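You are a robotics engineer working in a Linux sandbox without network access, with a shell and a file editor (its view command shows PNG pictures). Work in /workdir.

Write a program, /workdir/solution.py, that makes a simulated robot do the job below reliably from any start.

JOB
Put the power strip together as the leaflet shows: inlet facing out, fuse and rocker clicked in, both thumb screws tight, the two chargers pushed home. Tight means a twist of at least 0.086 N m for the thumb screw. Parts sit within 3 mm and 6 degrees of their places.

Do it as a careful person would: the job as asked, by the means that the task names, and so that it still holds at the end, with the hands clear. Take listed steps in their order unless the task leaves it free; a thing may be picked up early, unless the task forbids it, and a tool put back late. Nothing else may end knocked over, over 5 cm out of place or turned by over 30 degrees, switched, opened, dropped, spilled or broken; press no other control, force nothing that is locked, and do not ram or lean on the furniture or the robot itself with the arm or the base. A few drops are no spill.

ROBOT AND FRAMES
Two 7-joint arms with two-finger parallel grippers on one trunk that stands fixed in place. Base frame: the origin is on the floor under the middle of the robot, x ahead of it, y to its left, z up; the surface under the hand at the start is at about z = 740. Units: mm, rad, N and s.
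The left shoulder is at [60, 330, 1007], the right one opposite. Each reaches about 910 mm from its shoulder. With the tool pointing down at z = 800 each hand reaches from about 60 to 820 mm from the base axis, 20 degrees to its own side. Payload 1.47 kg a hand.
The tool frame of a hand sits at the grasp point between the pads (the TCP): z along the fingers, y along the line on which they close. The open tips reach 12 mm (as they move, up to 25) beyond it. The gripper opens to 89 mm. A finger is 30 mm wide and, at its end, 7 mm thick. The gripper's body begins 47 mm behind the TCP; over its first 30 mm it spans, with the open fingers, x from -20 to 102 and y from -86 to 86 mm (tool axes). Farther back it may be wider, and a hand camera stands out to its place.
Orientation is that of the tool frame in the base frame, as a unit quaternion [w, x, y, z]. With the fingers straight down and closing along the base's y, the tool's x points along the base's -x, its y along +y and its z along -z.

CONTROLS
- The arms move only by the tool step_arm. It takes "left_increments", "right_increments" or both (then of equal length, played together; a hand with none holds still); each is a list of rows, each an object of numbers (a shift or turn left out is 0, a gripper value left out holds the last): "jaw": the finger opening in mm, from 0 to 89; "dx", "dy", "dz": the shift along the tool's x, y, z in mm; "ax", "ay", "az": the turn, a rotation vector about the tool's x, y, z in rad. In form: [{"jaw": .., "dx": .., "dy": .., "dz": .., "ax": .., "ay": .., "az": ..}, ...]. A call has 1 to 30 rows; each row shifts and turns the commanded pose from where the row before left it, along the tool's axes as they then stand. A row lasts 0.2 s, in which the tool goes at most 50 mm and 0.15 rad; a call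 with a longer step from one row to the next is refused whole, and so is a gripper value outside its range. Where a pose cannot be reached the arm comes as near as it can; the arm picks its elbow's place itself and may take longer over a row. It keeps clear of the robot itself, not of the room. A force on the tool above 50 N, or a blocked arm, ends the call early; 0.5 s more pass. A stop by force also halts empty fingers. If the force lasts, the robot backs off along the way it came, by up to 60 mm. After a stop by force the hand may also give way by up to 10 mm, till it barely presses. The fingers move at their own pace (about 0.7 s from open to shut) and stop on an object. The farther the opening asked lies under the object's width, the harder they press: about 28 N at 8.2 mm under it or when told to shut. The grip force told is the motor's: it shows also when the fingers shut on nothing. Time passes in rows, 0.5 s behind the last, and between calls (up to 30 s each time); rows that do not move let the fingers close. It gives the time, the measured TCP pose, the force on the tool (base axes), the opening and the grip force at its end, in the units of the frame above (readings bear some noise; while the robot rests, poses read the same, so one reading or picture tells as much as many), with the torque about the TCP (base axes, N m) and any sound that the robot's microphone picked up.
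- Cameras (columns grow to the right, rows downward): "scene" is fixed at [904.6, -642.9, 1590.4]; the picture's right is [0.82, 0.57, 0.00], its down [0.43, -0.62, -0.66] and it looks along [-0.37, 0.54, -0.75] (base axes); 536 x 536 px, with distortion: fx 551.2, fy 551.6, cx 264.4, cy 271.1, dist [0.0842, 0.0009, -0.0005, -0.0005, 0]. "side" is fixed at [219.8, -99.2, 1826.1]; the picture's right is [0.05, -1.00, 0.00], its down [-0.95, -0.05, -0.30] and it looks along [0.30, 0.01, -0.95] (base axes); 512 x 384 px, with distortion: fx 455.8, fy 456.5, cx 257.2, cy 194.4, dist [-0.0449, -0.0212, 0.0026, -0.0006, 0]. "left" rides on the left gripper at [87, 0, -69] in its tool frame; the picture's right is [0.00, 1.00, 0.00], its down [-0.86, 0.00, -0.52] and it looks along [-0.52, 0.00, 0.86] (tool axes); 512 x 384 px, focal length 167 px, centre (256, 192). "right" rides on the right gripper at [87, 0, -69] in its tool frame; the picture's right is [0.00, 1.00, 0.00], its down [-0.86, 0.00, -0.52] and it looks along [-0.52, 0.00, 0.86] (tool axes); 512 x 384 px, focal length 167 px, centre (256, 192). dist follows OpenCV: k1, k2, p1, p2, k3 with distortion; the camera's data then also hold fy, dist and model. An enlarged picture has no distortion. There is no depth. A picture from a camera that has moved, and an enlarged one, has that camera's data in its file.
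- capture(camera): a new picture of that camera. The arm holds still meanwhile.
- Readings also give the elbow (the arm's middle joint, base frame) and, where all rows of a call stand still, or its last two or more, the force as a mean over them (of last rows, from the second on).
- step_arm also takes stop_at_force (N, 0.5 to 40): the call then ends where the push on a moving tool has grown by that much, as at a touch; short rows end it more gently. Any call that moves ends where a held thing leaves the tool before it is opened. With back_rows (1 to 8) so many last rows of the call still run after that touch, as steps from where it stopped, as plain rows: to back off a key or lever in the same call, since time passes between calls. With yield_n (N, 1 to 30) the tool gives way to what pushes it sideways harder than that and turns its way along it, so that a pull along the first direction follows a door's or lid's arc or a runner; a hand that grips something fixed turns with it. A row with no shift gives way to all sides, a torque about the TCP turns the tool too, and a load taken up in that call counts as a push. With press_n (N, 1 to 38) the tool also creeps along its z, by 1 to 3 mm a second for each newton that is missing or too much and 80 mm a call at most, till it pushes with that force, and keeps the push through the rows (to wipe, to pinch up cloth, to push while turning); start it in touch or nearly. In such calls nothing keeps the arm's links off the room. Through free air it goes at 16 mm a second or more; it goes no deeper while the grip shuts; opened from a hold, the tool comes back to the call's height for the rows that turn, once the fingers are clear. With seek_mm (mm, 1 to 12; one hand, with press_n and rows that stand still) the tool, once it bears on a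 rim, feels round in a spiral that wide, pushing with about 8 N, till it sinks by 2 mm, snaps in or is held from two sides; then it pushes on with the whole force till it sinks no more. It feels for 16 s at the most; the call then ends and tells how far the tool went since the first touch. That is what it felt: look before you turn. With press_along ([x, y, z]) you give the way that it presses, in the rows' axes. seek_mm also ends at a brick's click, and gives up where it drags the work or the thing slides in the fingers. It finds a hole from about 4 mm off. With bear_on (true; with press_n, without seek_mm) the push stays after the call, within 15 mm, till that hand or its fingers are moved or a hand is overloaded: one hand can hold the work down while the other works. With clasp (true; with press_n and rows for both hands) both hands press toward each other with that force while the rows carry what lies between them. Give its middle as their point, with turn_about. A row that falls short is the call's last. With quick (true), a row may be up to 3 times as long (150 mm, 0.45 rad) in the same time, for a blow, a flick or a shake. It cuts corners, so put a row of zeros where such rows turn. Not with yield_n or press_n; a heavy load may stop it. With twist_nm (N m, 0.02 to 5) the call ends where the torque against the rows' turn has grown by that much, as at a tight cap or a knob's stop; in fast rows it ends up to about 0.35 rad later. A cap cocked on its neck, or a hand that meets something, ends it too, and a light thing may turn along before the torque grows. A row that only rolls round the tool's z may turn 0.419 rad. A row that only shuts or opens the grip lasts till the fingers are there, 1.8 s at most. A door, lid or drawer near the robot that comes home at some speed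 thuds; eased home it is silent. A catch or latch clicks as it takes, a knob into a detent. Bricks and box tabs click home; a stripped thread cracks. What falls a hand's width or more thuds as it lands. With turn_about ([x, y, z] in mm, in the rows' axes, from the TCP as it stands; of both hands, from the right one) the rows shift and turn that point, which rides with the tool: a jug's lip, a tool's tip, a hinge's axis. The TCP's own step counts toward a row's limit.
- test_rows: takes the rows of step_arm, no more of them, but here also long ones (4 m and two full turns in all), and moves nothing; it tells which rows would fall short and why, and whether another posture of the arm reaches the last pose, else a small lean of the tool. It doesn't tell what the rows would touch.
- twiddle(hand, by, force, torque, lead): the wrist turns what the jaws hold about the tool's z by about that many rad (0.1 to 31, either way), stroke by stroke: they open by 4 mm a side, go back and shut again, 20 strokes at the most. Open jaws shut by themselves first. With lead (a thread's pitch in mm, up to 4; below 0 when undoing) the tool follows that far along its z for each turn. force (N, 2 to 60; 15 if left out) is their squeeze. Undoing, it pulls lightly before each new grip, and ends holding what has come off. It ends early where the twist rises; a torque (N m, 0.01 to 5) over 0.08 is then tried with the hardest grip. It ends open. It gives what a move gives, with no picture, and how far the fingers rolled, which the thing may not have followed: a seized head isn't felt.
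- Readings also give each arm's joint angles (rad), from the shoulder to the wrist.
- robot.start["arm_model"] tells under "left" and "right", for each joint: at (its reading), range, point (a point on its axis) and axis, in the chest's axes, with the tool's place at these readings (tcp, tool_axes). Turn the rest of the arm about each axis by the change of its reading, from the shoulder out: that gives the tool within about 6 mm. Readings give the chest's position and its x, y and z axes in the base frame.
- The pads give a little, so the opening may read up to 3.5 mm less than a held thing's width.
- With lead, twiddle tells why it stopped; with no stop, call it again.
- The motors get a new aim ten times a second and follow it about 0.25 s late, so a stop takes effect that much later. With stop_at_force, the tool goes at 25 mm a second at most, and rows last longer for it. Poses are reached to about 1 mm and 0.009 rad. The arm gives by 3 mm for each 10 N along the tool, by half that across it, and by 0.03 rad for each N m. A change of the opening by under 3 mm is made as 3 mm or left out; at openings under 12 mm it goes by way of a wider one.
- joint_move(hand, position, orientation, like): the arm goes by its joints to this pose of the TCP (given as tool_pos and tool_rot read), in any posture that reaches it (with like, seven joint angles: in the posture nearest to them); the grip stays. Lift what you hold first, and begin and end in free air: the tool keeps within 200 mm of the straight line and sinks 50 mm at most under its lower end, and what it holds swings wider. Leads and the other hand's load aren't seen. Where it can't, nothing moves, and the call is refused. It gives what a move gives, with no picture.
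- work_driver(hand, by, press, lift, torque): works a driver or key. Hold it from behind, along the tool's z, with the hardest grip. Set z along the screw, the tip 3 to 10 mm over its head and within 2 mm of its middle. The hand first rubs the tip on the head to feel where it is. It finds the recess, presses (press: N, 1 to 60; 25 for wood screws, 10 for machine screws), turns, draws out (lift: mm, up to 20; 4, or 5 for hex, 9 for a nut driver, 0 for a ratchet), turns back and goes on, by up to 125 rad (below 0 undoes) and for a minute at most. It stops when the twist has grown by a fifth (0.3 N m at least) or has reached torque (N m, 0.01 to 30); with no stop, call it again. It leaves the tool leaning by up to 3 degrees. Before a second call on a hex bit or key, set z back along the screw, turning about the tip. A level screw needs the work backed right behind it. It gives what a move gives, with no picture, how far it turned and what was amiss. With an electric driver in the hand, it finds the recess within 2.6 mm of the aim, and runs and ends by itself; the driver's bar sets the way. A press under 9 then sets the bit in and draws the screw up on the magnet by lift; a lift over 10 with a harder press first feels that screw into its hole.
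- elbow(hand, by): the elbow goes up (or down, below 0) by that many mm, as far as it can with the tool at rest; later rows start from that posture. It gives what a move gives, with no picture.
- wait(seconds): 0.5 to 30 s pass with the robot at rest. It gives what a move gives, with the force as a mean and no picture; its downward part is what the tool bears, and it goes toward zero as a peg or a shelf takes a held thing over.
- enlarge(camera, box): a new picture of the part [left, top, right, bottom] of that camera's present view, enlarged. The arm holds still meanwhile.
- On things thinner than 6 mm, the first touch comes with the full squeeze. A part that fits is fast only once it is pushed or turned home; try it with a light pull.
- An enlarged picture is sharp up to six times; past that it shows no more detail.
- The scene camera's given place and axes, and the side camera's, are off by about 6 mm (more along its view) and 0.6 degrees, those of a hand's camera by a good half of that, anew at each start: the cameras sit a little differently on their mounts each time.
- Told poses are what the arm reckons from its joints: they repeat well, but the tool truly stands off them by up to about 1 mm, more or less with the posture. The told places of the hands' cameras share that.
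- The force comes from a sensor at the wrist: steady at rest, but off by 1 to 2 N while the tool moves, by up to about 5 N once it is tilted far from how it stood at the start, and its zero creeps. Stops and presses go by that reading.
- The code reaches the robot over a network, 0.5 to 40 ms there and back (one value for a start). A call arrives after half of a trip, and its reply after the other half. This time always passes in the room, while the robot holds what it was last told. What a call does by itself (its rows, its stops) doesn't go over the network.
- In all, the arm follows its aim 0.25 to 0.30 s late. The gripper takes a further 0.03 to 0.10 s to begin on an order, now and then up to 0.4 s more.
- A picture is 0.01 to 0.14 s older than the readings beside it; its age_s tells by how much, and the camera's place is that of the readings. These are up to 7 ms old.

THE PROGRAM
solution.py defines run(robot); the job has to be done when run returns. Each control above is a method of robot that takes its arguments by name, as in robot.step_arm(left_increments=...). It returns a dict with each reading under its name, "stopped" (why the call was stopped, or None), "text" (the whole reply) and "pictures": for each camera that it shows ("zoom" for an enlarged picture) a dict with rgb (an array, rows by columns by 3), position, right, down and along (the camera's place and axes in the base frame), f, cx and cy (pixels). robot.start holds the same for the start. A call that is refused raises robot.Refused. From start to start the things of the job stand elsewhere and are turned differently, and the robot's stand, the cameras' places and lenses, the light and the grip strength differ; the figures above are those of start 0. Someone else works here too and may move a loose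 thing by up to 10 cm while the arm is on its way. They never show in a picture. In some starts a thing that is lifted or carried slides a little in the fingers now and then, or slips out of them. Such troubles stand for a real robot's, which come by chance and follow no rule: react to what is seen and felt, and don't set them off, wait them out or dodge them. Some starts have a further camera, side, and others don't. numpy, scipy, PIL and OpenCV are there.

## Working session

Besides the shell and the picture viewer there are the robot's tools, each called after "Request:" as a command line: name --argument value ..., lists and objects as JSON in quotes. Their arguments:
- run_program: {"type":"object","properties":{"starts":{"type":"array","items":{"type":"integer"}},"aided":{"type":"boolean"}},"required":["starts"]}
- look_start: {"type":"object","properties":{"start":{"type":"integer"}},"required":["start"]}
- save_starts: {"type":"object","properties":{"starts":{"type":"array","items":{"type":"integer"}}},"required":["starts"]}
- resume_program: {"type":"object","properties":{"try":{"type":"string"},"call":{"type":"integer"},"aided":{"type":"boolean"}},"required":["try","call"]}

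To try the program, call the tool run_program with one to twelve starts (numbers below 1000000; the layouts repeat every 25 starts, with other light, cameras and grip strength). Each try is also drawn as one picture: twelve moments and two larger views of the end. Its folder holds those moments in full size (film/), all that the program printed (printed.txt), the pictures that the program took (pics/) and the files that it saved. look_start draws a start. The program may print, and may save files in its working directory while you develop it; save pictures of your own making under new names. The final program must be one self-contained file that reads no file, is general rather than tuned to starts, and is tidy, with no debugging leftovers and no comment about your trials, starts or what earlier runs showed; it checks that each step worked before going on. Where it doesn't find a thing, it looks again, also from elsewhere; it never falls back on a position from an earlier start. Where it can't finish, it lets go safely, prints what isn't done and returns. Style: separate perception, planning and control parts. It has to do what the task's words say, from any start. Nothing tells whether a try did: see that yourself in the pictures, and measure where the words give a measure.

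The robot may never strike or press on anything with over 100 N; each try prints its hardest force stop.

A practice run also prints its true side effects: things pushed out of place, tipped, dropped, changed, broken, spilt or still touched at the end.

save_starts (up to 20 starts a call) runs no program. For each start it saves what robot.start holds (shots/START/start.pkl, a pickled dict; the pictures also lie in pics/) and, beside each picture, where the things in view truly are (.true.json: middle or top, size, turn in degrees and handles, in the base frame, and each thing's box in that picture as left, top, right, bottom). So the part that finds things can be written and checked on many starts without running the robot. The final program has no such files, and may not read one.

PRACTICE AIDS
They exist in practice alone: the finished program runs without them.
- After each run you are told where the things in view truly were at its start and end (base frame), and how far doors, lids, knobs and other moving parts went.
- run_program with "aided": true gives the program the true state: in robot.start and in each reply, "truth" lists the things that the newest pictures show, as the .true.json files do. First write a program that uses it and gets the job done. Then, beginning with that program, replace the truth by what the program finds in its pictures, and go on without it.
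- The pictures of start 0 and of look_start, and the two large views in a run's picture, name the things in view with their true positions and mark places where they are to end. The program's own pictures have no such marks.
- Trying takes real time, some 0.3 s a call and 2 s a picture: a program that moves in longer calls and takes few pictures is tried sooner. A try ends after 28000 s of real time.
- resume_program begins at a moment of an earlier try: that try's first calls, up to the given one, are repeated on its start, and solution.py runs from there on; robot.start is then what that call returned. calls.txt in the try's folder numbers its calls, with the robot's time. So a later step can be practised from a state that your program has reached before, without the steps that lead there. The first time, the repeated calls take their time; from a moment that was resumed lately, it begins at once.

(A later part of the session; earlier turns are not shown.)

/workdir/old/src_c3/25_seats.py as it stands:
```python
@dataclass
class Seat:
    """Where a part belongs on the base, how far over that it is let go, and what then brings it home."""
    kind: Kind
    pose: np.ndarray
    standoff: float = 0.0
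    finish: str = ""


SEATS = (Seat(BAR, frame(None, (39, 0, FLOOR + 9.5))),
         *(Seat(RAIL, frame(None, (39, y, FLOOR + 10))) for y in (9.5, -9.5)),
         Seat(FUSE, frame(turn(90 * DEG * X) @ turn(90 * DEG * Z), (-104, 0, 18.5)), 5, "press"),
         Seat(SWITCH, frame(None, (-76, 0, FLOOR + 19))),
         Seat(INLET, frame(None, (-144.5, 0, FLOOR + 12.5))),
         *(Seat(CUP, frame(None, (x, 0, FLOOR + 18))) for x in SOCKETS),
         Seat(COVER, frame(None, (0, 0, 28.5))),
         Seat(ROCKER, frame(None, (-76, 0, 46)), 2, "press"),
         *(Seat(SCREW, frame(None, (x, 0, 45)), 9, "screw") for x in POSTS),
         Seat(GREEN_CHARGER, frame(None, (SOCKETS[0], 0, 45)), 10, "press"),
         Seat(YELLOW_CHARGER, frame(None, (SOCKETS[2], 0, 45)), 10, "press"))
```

```bash
cd /workdir && cat src/00_head.py src/10_shape.py src/20_parts.py
```

```text
"""Assembles the power strip in the order of its leaflet.

Models      the shapes of the parts, the fixtures and the hand, and where each part belongs
Perception  finds things by colour in the hand cameras' pictures and fits the models to their edges
Planning    chooses hand, grip and posture, with stops on the table where one grip won't do
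Control     guarded moves, and picking, seating, pressing and screwing, each with its checks

Lengths are in mm and angles in rad. A pose is a 4 x 4 matrix, in the base frame unless told otherwise.
"""
import itertools
import re
from contextlib import suppress
from dataclasses import dataclass, replace
from functools import cached_property, lru_cache

import cv2
import numpy as np
from scipy.sparse.csgraph import dijkstra
from scipy.spatial.transform import Rotation

HANDS = ("left", "right")
X, Y, Z = np.eye(3)
DEG = np.pi / 180


# ======================================================================================================================
# Geometry
# ======================================================================================================================

def turn(vector):
    """The rotation matrix of a rotation vector."""
    return cv2.Rodrigues(np.asarray(vector, float))[0]


def turn_vector(matrix):
    return Rotation.from_matrix(matrix).as_rotvec()


def frame(rotation=None, origin=(0, 0, 0)):
    pose = np.eye(4)
    if rotation is not None:
        pose[:3, :3] = rotation
    pose[:3, 3] = origin
    return pose


def inverse(pose):
    return frame(pose[:3, :3].T, -pose[:3, :3].T @ pose[:3, 3])


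def carry(pose, points):
    """Points given in a pose's own axes, as seen from outside."""
    return np.asarray(points) @ pose[:3, :3].T + pose[:3, 3]


def shifted(pose, by):
    return frame(pose[:3, :3], pose[:3, 3] + by)


def swung(pose, vector, pivot):
    """The pose turned by a rotation vector about a point."""
    rotation = turn(vector)
    return frame(rotation, pivot - rotation @ pivot) @ pose


def nudged(pose, step):
    """The pose shifted by step[:3] and turned about its origin by step[3:]."""
    return frame(turn(step[3:]) @ pose[:3, :3], pose[:3, 3] + step[:3])


def offset(pose, origin):
    """The step that nudges origin into pose."""
    return np.r_[pose[:3, 3] - origin[:3, 3], turn_vector(pose[:3, :3] @ origin[:3, :3].T)]


def length(vectors):
    return np.linalg.norm(vectors, axis=-1)


def unit(vectors):
    return vectors / np.maximum(length(vectors), 1e-9)[..., None]


def dot(a, b):
    return (a * b).sum(-1)


def heading(vector):
    return np.arctan2(vector[1], vector[0])


def spread(low, high, spacing):
    """The middles of equal pieces, no longer than spacing, of a range."""
    count = max(1, int(np.ceil((high - low) / spacing)))
    return low + (np.arange(count) + 0.5) * (high - low) / count


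def within(values, low, high):
    return (values > low) & (values < high)


def some_of(count, most):
    """Indices of a fair sample."""
    return np.random.default_rng(0).permutation(count)[:most]


def aligning(a, b):
    """The least rotation vector that takes the direction a to the direction b."""
    axis = np.cross(a, b)
    return unit(axis if length(axis) > 1e-9 else np.cross(a, X + 1e-6 * Y)) * np.arctan2(length(axis), dot(a, b))


# ======================================================================================================================
# Models
# ======================================================================================================================

@dataclass
class Solid:
    """A box or an upright cylinder. A hollow one is cut out of the solid that it lies in."""
    low: np.ndarray
    high: np.ndarray
    colour: str
    round: bool = False
    hollow: bool = False
    bevel: float = 0.0


def box(x, y, z, colour, **more):
    """Each extent is a range, or a half size about zero."""
    ranges = np.array([sorted(e) if np.ndim(e) else (-e, e) for e in (x, y, z)], float)
    return Solid(ranges[:, 0], ranges[:, 1], colour, **more)


def rod(x, y, radius, z, colour, **more):
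    return box(around(x, radius), around(y, radius), z, colour, round=True, **more)


def around(middle, half):
    return middle - half, middle + half


def mirrored(axis, *solids):
    """The solids and their mirror images along an axis."""
    return [*solids, *(replace(s, low=np.where(axis, -s.high, s.low), high=np.where(axis, -s.low, s.high))
                       for s in solids)]


def corners_of(extent):
    return np.array(list(itertools.product(*zip(extent.low, extent.high))))


class Shape:
    """A union of solids, with samples of its edges and of its faces."""

    def __init__(self, solids, spacing=1.5, printed_outline=()):
        self.solids, self.spacing, self.printed_outline = solids, spacing, np.array(printed_outline)
        low = np.array([s.low + 0.45 * s.bevel for s in solids])
        high = np.array([s.high - 0.45 * s.bevel for s in solids])
        self.middles, self.halves = np.float32((low + high) / 2), np.float32((high - low) / 2)
        self.round = np.array([s.round for s in solids])
        self.signs = np.array([-1 if s.hollow else 1 for s in solids], np.float32)
        self.low, self.high = np.min([s.low for s in solids], 0), np.max([s.high for s in solids], 0)
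        self.corners = corners_of(self)
        self.radius = length(self.corners).max()

    @cached_property
    def edges(self):
        """Rows of a point, a tangent, the normals of the two faces there and the radius that joins them."""
        rows = []
        for solid in self.solids:
            middle, half = (solid.low + solid.high) / 2, (solid.high - solid.low) / 2
            radius = half[0] if solid.round else solid.bevel
            for i, j, k in ((2, 0, 1),) if solid.round else ((0, 1, 2), (1, 2, 0), (2, 0, 1)):
                for a, b in itertools.product((1, -1), repeat=2) if not (solid.hollow and radius) else ():
                    tangent, first, second = np.eye(3)[[i, j, k]] * [[1], [a], [b]]
                    corner = middle + first * (half[j] - radius) + second * (half[k] - radius)
                    rows += [np.r_[corner + s * tangent, tangent, first, second, radius, radius + solid.bevel]
                             for s in spread(solid.bevel - half[i], half[i] - solid.bevel, self.spacing)]
            for angle in spread(0, 2 * np.pi, min(self.spacing / half[0], 0.5)) if solid.round else ():
                out = np.array([np.cos(angle), np.sin(angle), 0])
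                rows += [np.r_[middle + (half - 0.35 * solid.bevel) * (out + cap), np.cross(Z, out), out, cap, 0,
                               solid.bevel] for cap in (Z, -Z)]
        rows = np.array(rows)
        quarters = np.array([self.colour_at(rows[:, :3] + 0.07 * (a * rows[:, 6:9] + b * rows[:, 9:12]))
                             for a, b in itertools.product((1, -1), repeat=2)])
        filled = (quarters != "").sum(0)
        two_colours = np.array([len(set(colours) - {""}) > 1 for colours in quarters.T])
        rows = list(rows[(rows[:, 13] > 0) | (filled == 1) | (two_colours & (filled < 4)), :13])
        for start, end in zip(self.printed_outline, np.roll(self.printed_outline, -1, 0)):
            rows += [np.r_[start + s * unit(end - start), unit(end - start), Z, Z, 0]
                     for s in spread(0, length(end - start), self.spacing)]
        return np.array(rows)

    @cached_property
    def faces(self):
        """Points of the surface, with their normals and colours."""
        rows, spacing = [], 2 * self.spacing
        for solid in self.solids:
            middle, half = (solid.low + solid.high) / 2, (solid.high - solid.low) / 2
            sign, inner = -1 if solid.hollow else 1, half - solid.bevel
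            for i, side in itertools.product((2,) if solid.round else range(3), (1, -1)):
                steps = [[side * half[k]] if k == i else spread(-inner[k], inner[k], spacing) for k in range(3)]
                rows += [(*(middle + p), *(sign * side * np.eye(3)[i]), solid.bevel)
                         for p in itertools.product(*steps) if not solid.round or length(p[:2]) < 0.9 * half[0]]
            for angle in spread(0, 2 * np.pi, min(spacing / half[0], 0.8)) if solid.round else ():
                out = np.array([np.cos(angle), np.sin(angle), 0])
                rows += [(*(middle + half * out + z * Z), *(sign * out), solid.bevel)
                         for z in spread(-inner[2], inner[2], spacing)]
        points, normals, bevel = np.split(np.array(rows), (3, 6), axis=1)
        colours = self.colour_at(points - (0.05 + 0.45 * bevel) * normals)
        bare = (colours != "") & (self.colour_at(points + 0.05 * normals) == "")
        return points[bare], normals[bare], colours[bare]

    @cached_property
    def points(self):
        edges = self.edges[:, :3] + self.edges[:, 12:] * unit(self.edges[:, 6:9] + self.edges[:, 9:12])
        return np.vstack([edges, self.faces[0]])

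    def colour_at(self, points):
        """The colour of the material at each point, "" in the air."""
        scaled = np.abs(points[:, None] - self.middles) / self.halves
        inside = (scaled.max(2) < 1) & (~self.round | (length(scaled[..., :2]) < 1))
        names = np.array([s.colour for s in self.solids])
        return np.where(inside @ self.signs > 0, names[(inside & (self.signs > 0)).argmax(1)], "")

    def gap_to(self, points, most):
        """The least distance, if under most, from the points to the shape with its hollows filled."""
        points = np.float32(points[((points > self.low - most) & (points < self.high + most)).all(1)])
        x, y, z = (np.abs(points[:, i] - self.middles[:, i, None]) for i in range(3))
        x[self.round], y[self.round] = np.hypot(x[self.round], y[self.round]), 0
        squares = sum(np.maximum(away - self.halves[:, i, None], 0) ** 2 for i, away in enumerate((x, y, z)))
        return float(np.sqrt(squares.min(initial=most ** 2)))

    def hides(self, points, eye, grown):
        """Whether material, grown by so much, lies between each point and the eye."""
        halves = np.maximum(self.halves + np.minimum(grown * self.signs, grown)[:, None], 0.01).T[..., None]
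        start = np.float32(eye - self.middles).T[..., None] / halves
        way = np.float32(points - eye).T[:, None] / halves + 1e-9
        enter, leave = (-np.sign(way) - start) / way, (np.sign(way) - start) / way
        enter, leave = np.maximum(enter.max(0), 0), np.minimum(leave.min(0), 1)
        start, way = start[:2, self.round], way[:2, self.round]
        nearest = -(start * way).sum(0) / (way ** 2).sum(0)
        half_chord = np.sqrt(np.maximum(1 - ((start + nearest * way) ** 2).sum(0), 0) / (way ** 2).sum(0))
        enter[self.round] = np.maximum(enter[self.round], nearest - half_chord)
        leave[self.round] = np.minimum(leave[self.round], nearest + half_chord)
        return self.signs @ np.maximum(leave - enter, 0) * length(points - eye) > 0.1

    def edges_facing(self, eye):
        """Points and tangents of the sharp edges, and of the outlines of the rounded ones."""
        points, tangents, first, second, radius = np.split(self.edges, (3, 6, 9, 12), axis=1)
        sight = eye - points - dot(eye - points, tangents)[:, None] * tangents
        sine = np.minimum(radius / length(sight)[:, None], 1)
        rows = [np.hstack([points, tangents])[radius[:, 0] == 0]]
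        for side in (1, -1):
            out = radius * (side * np.sqrt(1 - sine ** 2) * unit(np.cross(tangents, sight)) + sine * unit(sight))
            rows.append(np.hstack([points + out, tangents])[(dot(out, first) > 0) & (dot(out, second) > 0)])
        return np.split(np.vstack(rows), 2, axis=1)


@dataclass(eq=False)
class Kind:
    """A kind of thing. A part's z points up as it is fitted, and its x runs along the strip, away from the inlet."""
    name: str
    shape: Shape
    colour: str                 # the one it is spotted by
    rests: tuple = (Z,)         # which of its directions may point up when it lies free, the likeliest first
    symmetry: int = 1           # how many turns about its z leave it as it was
    pinches: tuple = ()
    reversible: bool = False    # whether it is the same upside down
    self_righting: tuple = ()   # directions that may point up when it is let go, for it then falls upright

    @cached_property
    def twins(self):
        turns = [turn(Z * 2 * np.pi * k / self.symmetry) for k in range(self.symmetry)]
        return np.array([frame(t) for t in turns + [t @ turn(np.pi * X) for t in turns if self.reversible]])


def pinches(x, y, z, axes, drawback=0.1):
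    """Boxes whose opposite faces the pads may take, each with the axis across them and a cost; the last axis is worst."""
    return tuple((box(x, y, z, ""), "xyz".index(axis), drawback * (axis == axes[-1])) for axis in axes)


def charger(colour):
    solids = [box(12.8, 18, (2, 32), colour, bevel=3.8), rod(0, 0, 17.9, (-15.2, 2), colour, bevel=1.0),
              *mirrored(Y, rod(0, 9.5, 2, (-32, -15.2), "steel", bevel=0.8))]
    return Kind(colour + " charger", Shape(solids), colour, (unit(X - 0.176 * Z), Y, -Z), 2,
                pinches(9, 18, (5, 29), "y") + pinches(12.8, 14, (5, 29), "x") + pinches(1.5, 9.5, 32, "z", 1.5))


TABLE = 740
FLOOR = 6
SOCKETS = (-30, 16, 62, 108)
POSTS = (-126, 145)
ROUND = 24

BASE = Kind("base", Shape([
    box(178, 47, (-7, 0), "wood"), *mirrored(X, box((160, 172), 20, (0, 8), "wood")),
    *mirrored(X, *mirrored(Y, box((100, 150), (29.2, 41), (0, 8), "wood"))),
    box(160, 29, (0, FLOOR), "white"), box((-160, -157), 22.55, (FLOOR, 12), "white"),
    box((153.7, 160), 22.55, (FLOOR, 12), "white"), box((153.7, 156.3), 22.55, (12, 16.2), "white"),
    box((-132.05, -130.5), 15.7, (FLOOR, 12.4), "white"),
    box(around(-76, 13.7), 17.7, (FLOOR, 13.1), "white"), box(around(-76, 11.5), 15.5, (FLOOR, 13.1), "", hollow=True),
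    box((-56.65, -54.45), 15.3, (FLOOR, 11.2), "white"), box((132.45, 134.65), 15.3, (FLOOR, 11.2), "white"),
    *(solid for x in POSTS for solid in (rod(x, 0, 4.2, (FLOOR, 30.3), "white"), rod(x, 0, 4.2, (30.3, 42), "yellow"),
                                         rod(x, 0, 2.2, (31, 42), "", hollow=True))),
    *mirrored(Y, box(160, (22.55, 29), (FLOOR, 12), "white"), box(156.3, (22.55, 25.4), (12, 16.2), "white"),
              box((-156.3, -153.7), (16.2, 22.55), (12, 16.2), "white"),
              box((-157, -132.05), (13.5, 15.7), (FLOOR, 12.4), "white"),
              box((-54.45, 132.45), (3.6, 5.5), (FLOOR, 11.2), "white"),
              box((-54.45, 132.45), (13.45, 15.3), (FLOOR, 11.2), "white"),
              *(box(around(x, 1.5), (15.3, 22.55), (FLOOR, 13.1), "white") for x in range(-53, 132, 46)),
              box(around(-104, 5.9), around(12, 2.85), (FLOOR, 21.4), "yellow"),
              box(around(-104, 3.9), around(12, 2.85), (16.8, 21.4), "", hollow=True),
              box(around(-104, 4), (16.6, 18.5), (FLOOR, 20.1), "white"))], 2.5), "white")
RACK = Kind("rack", Shape([
    box(100, 104, (0, 8), "wood"), box((-100, -44), 104, (8, 22.5), "wood"),
    *mirrored(Y, *(box(around(x + side, 2.25), around(76, 7.9), (8, 12.2), "wood")
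                   for x in (-10, 34, 80) for side in (-6.65, 6.65)))], 2.5), "wood")
CRADLE = Kind("cradle", Shape([box(14, 11, (0, 9.7), "wood"), *mirrored(X, box((3.9, 14), 11, (9.7, 12), "wood"))]),
              "wood", symmetry=2)
LEAFLET = Kind("leaflet", Shape([box((0, 20), 220, (0, 330), "white")], 7), "white")
LEAFLET_LEAN = 20 * DEG

BAR = Kind("earth bar", Shape([box(93, 3, (-9.5, -6.5), "copper"), box(6.75, 1.3, (-6.5, 9.5), "copper")]), "copper",
           (Z, unit(Y - 0.105 * Z)), 2, pinches(6.75, 1.3, (-6.5, 9.5), "xy", 1.5), self_righting=(unit(Z + 0.58 * Y),))
RAIL = Kind("rail", Shape([box(93, 3.45, (-10, -7), "yellow"),
                           *mirrored(X, *(box((x + 2.7 * side, x + 4.25 * side), 3.45, (-7, 10), "yellow")
                                          for x in (23, 69) for side in (1, -1)))]), "yellow",
            (Z, Y), 2, pinches(around(23, 4.25), 3.45, (-7, 10), "xy", 1.5))
FUSE = Kind("fuse", Shape([rod(0, 0, 2.85, 10, "white"), *mirrored(Z, rod(0, 0, 3.15, (10, 16), "steel"))], 1), "white",
            (X,), ROUND, pinches(0.5, 3.15, 16, "y", 3) + pinches(2.5, 2.5, 16, "z"), reversible=True)
SWITCH = Kind("switch block", Shape([box(10.85, 14.85, (-19, 13.2), "blue"), box(2.93, 4.9, (13.2, 19), "white")]), "blue",
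              (Z, X, Y), 2, pinches(11, 15, (-19, 13.2), "xy"))
INLET = Kind("inlet", Shape([box(11.86, 12.87, 12.5, "black")],
                            printed_outline=[(x, y, 12.52) for x, y in (
                                (-8.3, 0), (1, 7.6), (1, 2.85), (8.3, 2.85), (8.3, -2.85), (1, -2.85), (1, -7.6))]),
             "black", (Z, X, -X, Y, -Y, -Z), 1, pinches(12, 13, 12.5, "xy"))
CUP = Kind("socket cup", Shape([box(20.82, 21.82, (2, 18), "grey"), rod(0, 0, 19, (5.8, 18), "", hollow=True),
                                *mirrored(Y, rod(0, 9.5, 2.83, (2, 5.8), "", hollow=True),
                                          box(20.82, (19, 21.82), (-18, 2), "grey"))]), "grey",
           (Z, X, Y, -Z), 2, pinches(21, 22, 18, "y") + pinches(21, 22, (2, 18), "x"))
COVER = Kind("cover", Shape([box(160, 29, 16.5, "white"), box(157, 26, (-16.5, 14), "", hollow=True),
                             box(around(-76, 9.6), 13.8, (14, 16.5), "", hollow=True),
                             *(rod(x, 0, 2.5, (14, 16.5), "", hollow=True) for x in POSTS),
                             *(rod(x, 0, 19.2, (14, 16.5), "", hollow=True) for x in SOCKETS)], 2.5), "white",
             pinches=pinches(16, 29, 16.5, "y"))
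ROCKER = Kind("rocker", Shape([box(8.84, 12.84, (-8, -1.7), "red"), box(8.62, 12.62, (-1.7, 7.65), "red")]), "red",
              (Z, X, Y, -Z), 2, pinches(9, 13, 8, "xy"))
SCREW = Kind("thumb screw", Shape([rod(0, 0, 8.89, (0.96, 11.04), "black"), rod(0, 0, 7.92, (0, 12), "black"),
                                   rod(0, 0, 1.9, (-12.2, 0), "steel", bevel=0.9)], 1), "black",
             (X, -Z), ROUND, pinches(1.5, 9, (1, 11), "y") + pinches(1.5, 1.5, 12, "z"))
GREEN_CHARGER, YELLOW_CHARGER = charger("green"), charger("yellow")

WIDEST = 89
FINGER_AXES = frame(np.array([X, Z, -Y]).T)
CAMERA_IN_TOOL = frame(turn(-31.13 * DEG * Y) @ turn(90 * DEG * Z), (87, 0, -69))


def fingertip(opening):
    """How far the tips reach past the TCP: the fingers swing on links."""
    return np.sqrt(55 ** 2 - (opening / 2 - 9.035) ** 2) - 30.04


def plate(half, end, radius, z):
    """A layer of a finger, with its two rounded corners."""
    return [box(half, (end - 39, end - radius), z, "black"), box(half - radius, (end - radius, end), z, "black"),
            *mirrored(X, rod(half - radius, end - radius, radius, z, "black"))]


def finger_shape(opening):
    """Both fingers as the camera sees them, in FINGER_AXES."""
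    tip, face = fingertip(opening), opening / 2
    return Shape(mirrored(Z, *plate(14.62, tip - 1.49, 2.8, (face, face + 2)),
                          *plate(15.86, tip, 4.16, (face + 2, face + 6.93)),
                          *plate(7.8, tip - 8.35, 5.6, (face + 6.93, face + 13.9))))


@lru_cache(maxsize=None)
def hand_shape(shut, opened, with_camera=True):
    """The room that a hand takes while it goes between two openings, in FINGER_AXES."""
    tip, back, inner, outer = fingertip(shut), fingertip(opened), shut / 2, opened / 2
    camera = [box((70, 103), (-102, -60), 17, "black"), box((38, 70), (-128, -90), 8, "black")] if with_camera else []
    return Shape([*mirrored(Z, *plate(15.9, tip, 4.2, (inner, outer + 7)),
                            box(8, (back - 40, tip - 8), (inner, outer + 14), "black"),
                            box(14, (back - 53, tip - 38), (inner, outer + 24), "black"),
                            box(14, (back - 95, tip - 53), (6, outer + 42), "black")),
                  box(24, (-80, -46), 54, "white"), box(38, (-200, -80), 54, "white"),
                  box((-57, -30), (-122, -79), 17, "black"), *camera])


def hand_outline(shut, opened):
    """The points of a hand that stand out, in the tool's axes."""
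    tip, back, side = fingertip(shut), fingertip(opened), opened / 2
    return np.vstack([list(itertools.product(xs, (y, -y), (z,))) for xs, y, z in (
        ((-12.5, 12.5), side + 7, tip), ((-15.9, 15.9), side + 7, tip - 2.3), ((-14, 14), side + 24, tip - 38),
        ((-14, 14), side + 42, back - 53), ((-24, 24), 54, -46), ((-38, 38), 54, -80), ((-38, 38), 54, -200),
        ((-57,), 17, -79), ((-57,), 17, -122), ((70, 103), 17, -60), ((103,), 17, -102))])
```

```bash
cd /workdir && cat src/25_seats.py src/30_vision.py
```

```text
@dataclass(eq=False)
class Seat:
    """Where a part belongs on the base, how far over that it is let go, and what then brings it home."""
    kind: Kind
    pose: np.ndarray
    standoff: float = 0.0
    finish: str = ""


COVER_SEAT = Seat(COVER, frame(None, (0, 0, 28.5)))
SEATS = (Seat(BAR, frame(None, (39, 0, FLOOR + 9.5))),
         *(Seat(RAIL, frame(None, (39, y, FLOOR + 10))) for y in (9.5, -9.5)),
         Seat(FUSE, frame(turn(90 * DEG * X), (-104, 0, 18.5)), 4.5, "clip"),
         Seat(SWITCH, frame(None, (-76, 0, FLOOR + 19))),
         Seat(INLET, frame(None, (-144.5, 0, FLOOR + 12.5))),
         *(Seat(CUP, frame(None, (x, 0, FLOOR + 18))) for x in SOCKETS),
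         COVER_SEAT,
         Seat(ROCKER, frame(None, (-76, 0, 46)), 2, "press"),
         *(Seat(SCREW, frame(None, (x, 0, 45)), 8.5, "screw") for x in POSTS),
         Seat(GREEN_CHARGER, frame(None, (SOCKETS[0], 0, 44.5)), 12, "press"),
         Seat(YELLOW_CHARGER, frame(None, (SOCKETS[2], 0, 44.5)), 12, "press"))
# ======================================================================================================================
# Perception
# ======================================================================================================================

EDGE_DIRECTIONS = 8
TABLE_RGB = np.array([92, 115, 92], np.float32)
COLOURS = {
    "table": lambda r, b, light: (np.hypot(r + 0.21, b + 0.21) < 0.1) & (light > -1.2),
    "wood": lambda r, b, light: within(r, 0.08, 0.43) & within(b, -0.72, -0.28),
    "copper": lambda r, b, light: (r > 0.41) & within(r + b, -0.3, 0.15),
    "yellow": lambda r, b, light: (r > -0.12) & (r + b < -0.48) & (b < -0.55),
    "red": lambda r, b, light: r + b > 0.17,
    "blue": lambda r, b, light: (b - r > 0.25) & (b > 0.05),
    "green": lambda r, b, light: (r < -0.38) & (b < -0.26),
    "grey": lambda r, b, light: within(r + b, -0.26, 0.03) & within(r - b, -0.17, -0.012) & (light > -1.3),
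    "white": lambda r, b, light: within(r + b, -0.26, 0.05) & within(r - b, 0.06, 0.26) & (light > -0.45),
    "black": lambda r, b, light: within(r + b, -0.27, 0.1) & within(r - b, -0.02, 0.18) & (light < -0.2),
    "steel": lambda r, b, light: within(r + b, -0.3, 0.08) & within(r - b, -0.04, 0.2) & (light > -0.8),
}


@dataclass
class Estimate:
    """A pose, the covariance of a nudge of it, and how well the picture bears it out (0 to 1)."""
    pose: np.ndarray
    covariance: np.ndarray
    edges: float = 0.0
    colour: float = 0.0
    seen: float = 0.0

    @property
    def score(self):
        return self.edges * (0.25 + 0.75 * self.colour)


def covariance_of(shift, degrees):
    return np.diag(np.r_[np.ones(3) * shift, np.ones(3) * degrees * DEG] ** 2)


class Picture:
    """A hand camera's picture, its geometry, and the edges and colours in it."""

    def __init__(self, raw, tool, camera_in_tool, balance):
        self.rgb, self.balance = np.ascontiguousarray(raw["rgb"]), balance
        self.size = np.array(self.rgb.shape[1::-1])
        self.focal, self.centre = raw["f"], np.array([raw["cx"], raw["cy"]]) - 0.5
        self.tool, self.pose = tool, tool @ camera_in_tool
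        self.eye = self.pose[:3, 3]
        self.smooth = cv2.GaussianBlur(self.rgb.astype(np.float32), (0, 0), 0.8)
        self.obstacles = []
        self._masks = {}

    def project(self, points):
        local = (points - self.eye) @ self.pose[:3, :3]
        return self.centre + self.focal * local[..., :2] / np.maximum(local[..., 2:], 1)

    def on_level(self, pixels, height):
        """Where the pixels' rays reach a height."""
        slopes = (np.asarray(pixels) - self.centre) / self.focal
        rays = slopes @ self.pose[:3, :2].T + self.pose[:3, 2]
        return self.eye + rays * (height - self.eye[2]) / np.minimum(rays[..., 2:], -0.01)

    def scale_at(self, point):
        """Pixels per mm."""
        return self.focal / max((point - self.eye) @ self.pose[:3, 2], 1)

    def contains(self, pixels, margin=3):
        return ((pixels >= margin) & (pixels < self.size - 1 - margin)).all(-1)

    def hidden(self, points, obstacles):
        """Whether each point lies behind one of these shapes, each given with its pose and a margin."""
        hidden = np.zeros(len(points), bool)
        for shape, pose, grown in obstacles:
            hidden |= shape.hides(carry(inverse(pose), points), carry(inverse(pose), self.eye), grown)
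        return hidden

    def shows(self, points):
        return self.contains(self.project(points)) & ~self.hidden(points, self.obstacles)

    def flow(self, points, pivot):
        """How the points' pixels move with a nudge about the pivot: points x 2 x 6."""
        moves = np.concatenate([np.broadcast_to(np.eye(3), (len(points), 3, 3)),
                                np.cross(np.eye(3), (points - pivot)[:, None])], 1)
        return (self.project(points[:, None] + 1e-4 * moves) - self.project(points)[:, None]).swapaxes(1, 2) * 1e4

    def outline(self, shape, pose, most):
        """A shape's visible edge points, their pixels and normals, and the share of its edges that they are."""
        points, tangents = shape.edges_facing(carry(inverse(pose), self.eye))
        ahead, points = carry(pose, points + tangents), carry(pose, points)
        pixels = self.project(points)
        along, inside = self.project(ahead) - pixels, self.contains(pixels)
        index = np.flatnonzero(inside & (length(np.cross(ahead - points, unit(points - self.eye))) > 0.3))
        index = index[some_of(len(index), most)]
        bare = index[~self.hidden(points[index], [(shape, pose, -0.01)])]
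        index = bare[self.shows(points[bare])]
        return (points[index], pixels[index], unit(along[index])[:, ::-1] * [1, -1],
                inside.mean() * len(index) / max(len(bare), 1))

    def surface(self, shape, pose, most):
        points, normals, colours = shape.faces
        facing = dot(normals, unit(carry(inverse(pose), self.eye) - points)) > 0.35
        points = carry(pose, points)
        index = np.flatnonzero(facing & self.contains(self.project(points)))
        index = index[some_of(len(index), most)]
        index = index[~self.hidden(points[index], [(shape, pose, -0.01), *self.obstacles])]
        return points[index], colours[index]

    def silhouette(self, solids, pose, grown):
        mask = np.zeros(self.rgb.shape[:2], np.uint8)
        for solid in solids:
            corners = corners_of(replace(solid, low=solid.low - grown, high=solid.high + grown))
            cv2.fillConvexPoly(mask, cv2.convexHull(np.int32(np.rint(self.project(carry(pose, corners))))), 1)
        return mask > 0

    def edges_across(self, pixels, normals, reach):
        """Places and strengths (0 to 1) of the edges met along each normal, to a fraction of a pixel."""
        steps = np.arange(-reach - 2, reach + 3)
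        grid = pixels[:, None] + steps[:, None] * normals[:, None]
        beside = (normals[:, ::-1] * [1, -1])[:, None]
        profile = sum(cv2.remap(self.smooth, (grid + k * beside).astype(np.float32), None, cv2.INTER_LINEAR,
                                borderMode=cv2.BORDER_REPLICATE) for k in (-2, 0, 2)) / 3
        slope = length(profile[:, 2:] - profile[:, :-2]) / 2
        before, at, after = slope[:, :-2], slope[:, 1:-1], slope[:, 2:]
        peak = (at >= before) & (at > after)
        places = steps[2:-2] + peak * 0.5 * (before - after) / np.minimum(before - 2 * at + after, -1e-6)
        return places, peak * at ** 2 / (at ** 2 + 40)

    @cached_property
    def edge_distances(self):
        """For each direction, every pixel's distance to the nearest edge of about that direction."""
        levels = cv2.GaussianBlur(np.sqrt(self.smooth + 8) * 40, (0, 0), 0.7)
        dx, dy = cv2.Sobel(levels, cv2.CV_32F, 1, 0), cv2.Sobel(levels, cv2.CV_32F, 0, 1)
        low = 30 + 1.5 * np.median(np.hypot(dx[::4, ::4], dy[::4, ::4]))
        rows, columns = np.nonzero(cv2.Canny(dx.astype(np.int16), dy.astype(np.int16), low, 1.5 * low, L2gradient=True))
        doubled = np.angle(((dx[rows, columns] + 1j * dy[rows, columns]) ** 2).sum(1))
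        distances = np.empty((EDGE_DIRECTIONS, *self.rgb.shape[:2]), np.float32)
        for k in range(EDGE_DIRECTIONS):
            alike = np.cos(doubled - 2 * np.pi * k / EDGE_DIRECTIONS) > 0.68
            blank = np.ones(self.rgb.shape[:2], np.uint8)
            blank[rows[alike], columns[alike]] = 0
            distances[k] = np.minimum(cv2.distanceTransform(blank, cv2.DIST_L2, 3), 99)
        return distances

    def _indices(self, pixels):
        whole = np.clip(np.rint(pixels), 0, self.size - 1).astype(np.int32)
        return whole[..., 1], whole[..., 0]

    def edge_support(self, pixels, normals, tolerance):
        """The share of the points (second last axis) that lie on edges of their own direction."""
        directions = np.rint(heading(normals.T) / np.pi * EDGE_DIRECTIONS).astype(int) % EDGE_DIRECTIONS
        distances = self.edge_distances[(directions, *self._indices(pixels))]
        return np.clip(1.5 - distances / tolerance, 0, 1).mean(-1)

    def colour_support(self, pixels, colours):
        """The share of the points (second last axis) that have their colour; small patches count for more."""
        rows, columns = self._indices(pixels)
        names, counts = np.unique(colours, return_counts=True)
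        shares = [self.mask(name)[rows[..., colours == name], columns[..., colours == name]].mean(-1) for name in names]
        return np.average(shares, axis=0, weights=np.sqrt(counts))

    @cached_property
    def tints(self):
        """Logs of red over green, of blue over green and of the brightness over the table's."""
        red, green, blue = cv2.split(np.log(cv2.blur(self.smooth, (3, 3)) * self.balance + 6))
        return red - green, blue - green, np.maximum(np.maximum(red, green), blue) - np.log(TABLE_RGB[1] + 6)

    def mask(self, colour):
        if colour not in self._masks:
            self._masks[colour] = COLOURS[colour](*self.tints)
        return self._masks[colour]


def search(picture, shape, poses, radius, plane=(X, Y), keep=3):
    """Slides each pose within a plane to where it suits the picture best, and gives the best few."""
    found = []
    for pose in poses:
        edges, _, normals, seen = picture.outline(shape, pose, 220)
        faces, colours = picture.surface(shape, pose, 80)
        if len(edges) < 8 or not len(faces):
            continue
        points = np.vstack([edges, faces])
        pixels = picture.project(points).astype(np.float32)
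        flows = np.array([picture.project(points + axis) - pixels for axis in plane], np.float32)
        scale, span, best = picture.scale_at(edges.mean(0)), radius, np.zeros(2)
        while True:
            pitch = max(span / 5, 1.5 / scale)
            steps = pitch * np.arange(-np.ceil(span / pitch), np.ceil(span / pitch) + 1)
            shifts = best + np.stack(np.meshgrid(steps, steps), -1).reshape(-1, 2)
            moved = pixels + np.tensordot(shifts.astype(np.float32), flows, 1)
            scores = (picture.edge_support(moved[:, :len(edges)], normals, max(2.5, 0.7 * pitch * scale))
                      * (0.25 + picture.colour_support(moved[:, len(edges):], colours)))
            best, span = shifts[scores.argmax()], pitch
            if pitch * scale < 2:
                break
        found.append((scores.max() * seen ** 0.25, shifted(pose, best @ plane)))
    return [pose for _, pose in sorted(found, key=lambda item: -item[0])[:keep]]


def fit(picture, shape, pose, prior, reaches=(6, 4, 3, 2)):
    """Draws the shape's edges onto the picture's, from a pose nearby, weighed against a prior estimate."""
    prior_weight = np.linalg.inv(prior.covariance)
    for reach in reaches:
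        points, pixels, normals, seen = picture.outline(shape, pose, 900)
        if len(points) < 8:
            return Estimate(prior.pose, prior.covariance)
        places, strengths = picture.edges_across(pixels, normals, reach)
        slopes = np.einsum("ni,nij->nj", normals, picture.flow(points, pose[:3, 3]))
        pull, step = prior_weight @ offset(prior.pose, pose), np.zeros(6)
        for blur in np.geomspace(0.5 * reach, 0.3 * reach, 4):
            odds = strengths * np.exp(-0.5 * ((places - (slopes @ step)[:, None]) / blur) ** 2)
            total = odds.sum(1) + 1e-9
            weighted = slopes.T * (total / (total + 0.3) * min(1.5, 120 / len(points)))
            weight = weighted @ slopes + prior_weight
            step = np.linalg.solve(weight, weighted @ (dot(odds, places) / total) + pull)
        pose = nudged(pose, step)
    faces, colours = picture.surface(shape, pose, 300)
    return Estimate(pose, np.linalg.inv(weight), seen=seen,
                    edges=picture.edge_support(pixels + normals * (slopes @ step)[:, None], normals, 1.6),
                    colour=picture.colour_support(picture.project(faces), colours) if len(faces) else 0.0)


def best_fit(picture, shape, poses, radius, covariance, plane=(X, Y), keep=3):
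    """The best of the fits that begin within a radius of these poses."""
    fits = [fit(picture, shape, pose, Estimate(pose, covariance))
            for pose in search(picture, shape, poses, radius, plane, keep)]
    return max(fits, key=lambda estimate: estimate.score, default=Estimate(poses[0], covariance))


def plainest(margin, *estimates):
    """The best of some fits, given from the most expected to the least: each has to beat the one before by a margin."""
    return estimates[np.argmax([estimate.edges - margin * rank for rank, estimate in enumerate(estimates)])]


class Camera:
    """A hand's camera. It learns its place on the hand from pictures of the fingers."""

    def __init__(self, robot, arm):
        self.robot, self.arm = robot, arm
        self.in_tool, self.doubt = CAMERA_IN_TOOL, covariance_of(6, 0.6)
        self.told_offsets, self.last_tool = [], None
        self.balance = np.ones(3, np.float32)

    def picture_from(self, raw):
        """The told place of the camera is steadier than the tool's readings, so the tool's pose is taken from it."""
        axes = Rotation.from_matrix(np.array([raw["right"], raw["down"], raw["along"]]).T).as_matrix()
        told = frame(axes, raw["position"])
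        self.told_offsets.append(offset(inverse(self.arm.pose) @ told, CAMERA_IN_TOOL))
        tool = told @ inverse(nudged(CAMERA_IN_TOOL, np.median(self.told_offsets, 0)))
        picture, self.last_tool = Picture(raw, tool, self.in_tool, self.balance), tool
        opening = round(self.arm.opening)
        picture.obstacles = [(hand_shape(opening, opening, with_camera=False), tool @ FINGER_AXES, 0.6)]
        return picture

    def _enlarge(self, centre, zoom):
        half = np.array([256, 192]) / zoom
        centre = np.clip(centre, half, (512, 384) - half)
        reply = self.robot.enlarge(camera=self.arm.hand, box=np.r_[centre - half, centre + half].tolist())
        return reply["pictures"]["zoom"]

    def picture(self, centre, zoom):
        return self.picture_from(self._enlarge(centre, zoom))

    def panorama(self):
        """The view ahead of the fingers, put together from four enlarged pictures."""
        tiles = [[self._enlarge((column, row), 256 / 88) for column in (168, 344)] for row in (66, 198)]
        rgb = np.vstack([np.hstack([tile["rgb"] for tile in row]) for row in tiles])
        return self.picture_from({**tiles[0][0], "rgb": rgb})

    def faces(self, point):
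        x, y, z = carry(inverse(self.arm.pose @ self.in_tool), point)
        return abs(x) < 1.3 * z and -1.05 * z < y < 0.7 * z

    def picture_of(self, points, margin, least_zoom=1.0):
        """A picture as large as will hold the points, with a margin in mm around them."""
        local = carry(inverse(self.arm.pose @ self.in_tool), np.reshape(points, (-1, 3)))
        scale = 167.4 / np.maximum(local[:, 2:], 20)
        low = np.maximum(((local[:, :2] - margin) * scale).min(0), (-256, -192))
        high = np.minimum(((local[:, :2] + margin) * scale).max(0), (256, 120))
        zoom = np.clip(((512, 384) / np.maximum(high - low, 1)).min(), least_zoom, 6)
        return self.picture((low + high) / 2 + (256, 192), zoom)

    def learn_colours(self, picture):
        """Takes the table, the commonest greenish colour, as the reference."""
        pixels = picture.smooth[::3, ::3].reshape(-1, 3)
        tints = np.log((pixels[:, ::2] + 6) / (pixels[:, 1:2] + 6))
        greenish = (tints.sum(1) < -0.25) & (tints.max(1) < -0.03)
        self.balance = TABLE_RGB / np.median(pixels[greenish], 0)

    def learn_place(self, picture):
        """Corrects the camera's place by where the fingers show. Tells whether they were made out."""
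        shape, expected = finger_shape(self.arm.opening), picture.tool @ FINGER_AXES
        picture.obstacles = []
        axes = np.kron(np.eye(2), picture.tool[:3, :3])
        prior = Estimate(expected, axes @ self.doubt @ axes.T)
        leeway = min(2.5 * np.sqrt(self.doubt[:3, :3].trace()), 12)
        poses = [shifted(expected, depth * picture.pose[:3, 2]) for depth in spread(-leeway, leeway, 2)]
        seen = max((fit(picture, shape, pose, prior)
                    for pose in search(picture, shape, poses, leeway, picture.pose[:3, :2].T)),
                   key=lambda estimate: estimate.edges, default=prior)
        if seen.edges < 0.3:
            return False
        self.in_tool = FINGER_AXES @ inverse(seen.pose) @ picture.pose
        self.doubt = axes.T @ seen.covariance @ axes
        return True

    def study_fingers(self):
        """Refines the camera's place by pictures of the fingertips: of each alone, once it is roughly known."""
        tip = corners_of(box(16, around(self.arm.opening / 2 + 5, 6), around(fingertip(self.arm.opening) - 8, 8), ""))
        tips = [tip, tip * [1, -1, 1]]
        for points in tips if self.doubt[:3, :3].trace() < 4 and self.arm.opening > 20 else [np.vstack(tips)]:
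            self.learn_place(self.picture_of(carry(self.arm.pose, points), 2 + np.sqrt(self.doubt[:3, :3].trace())))
```

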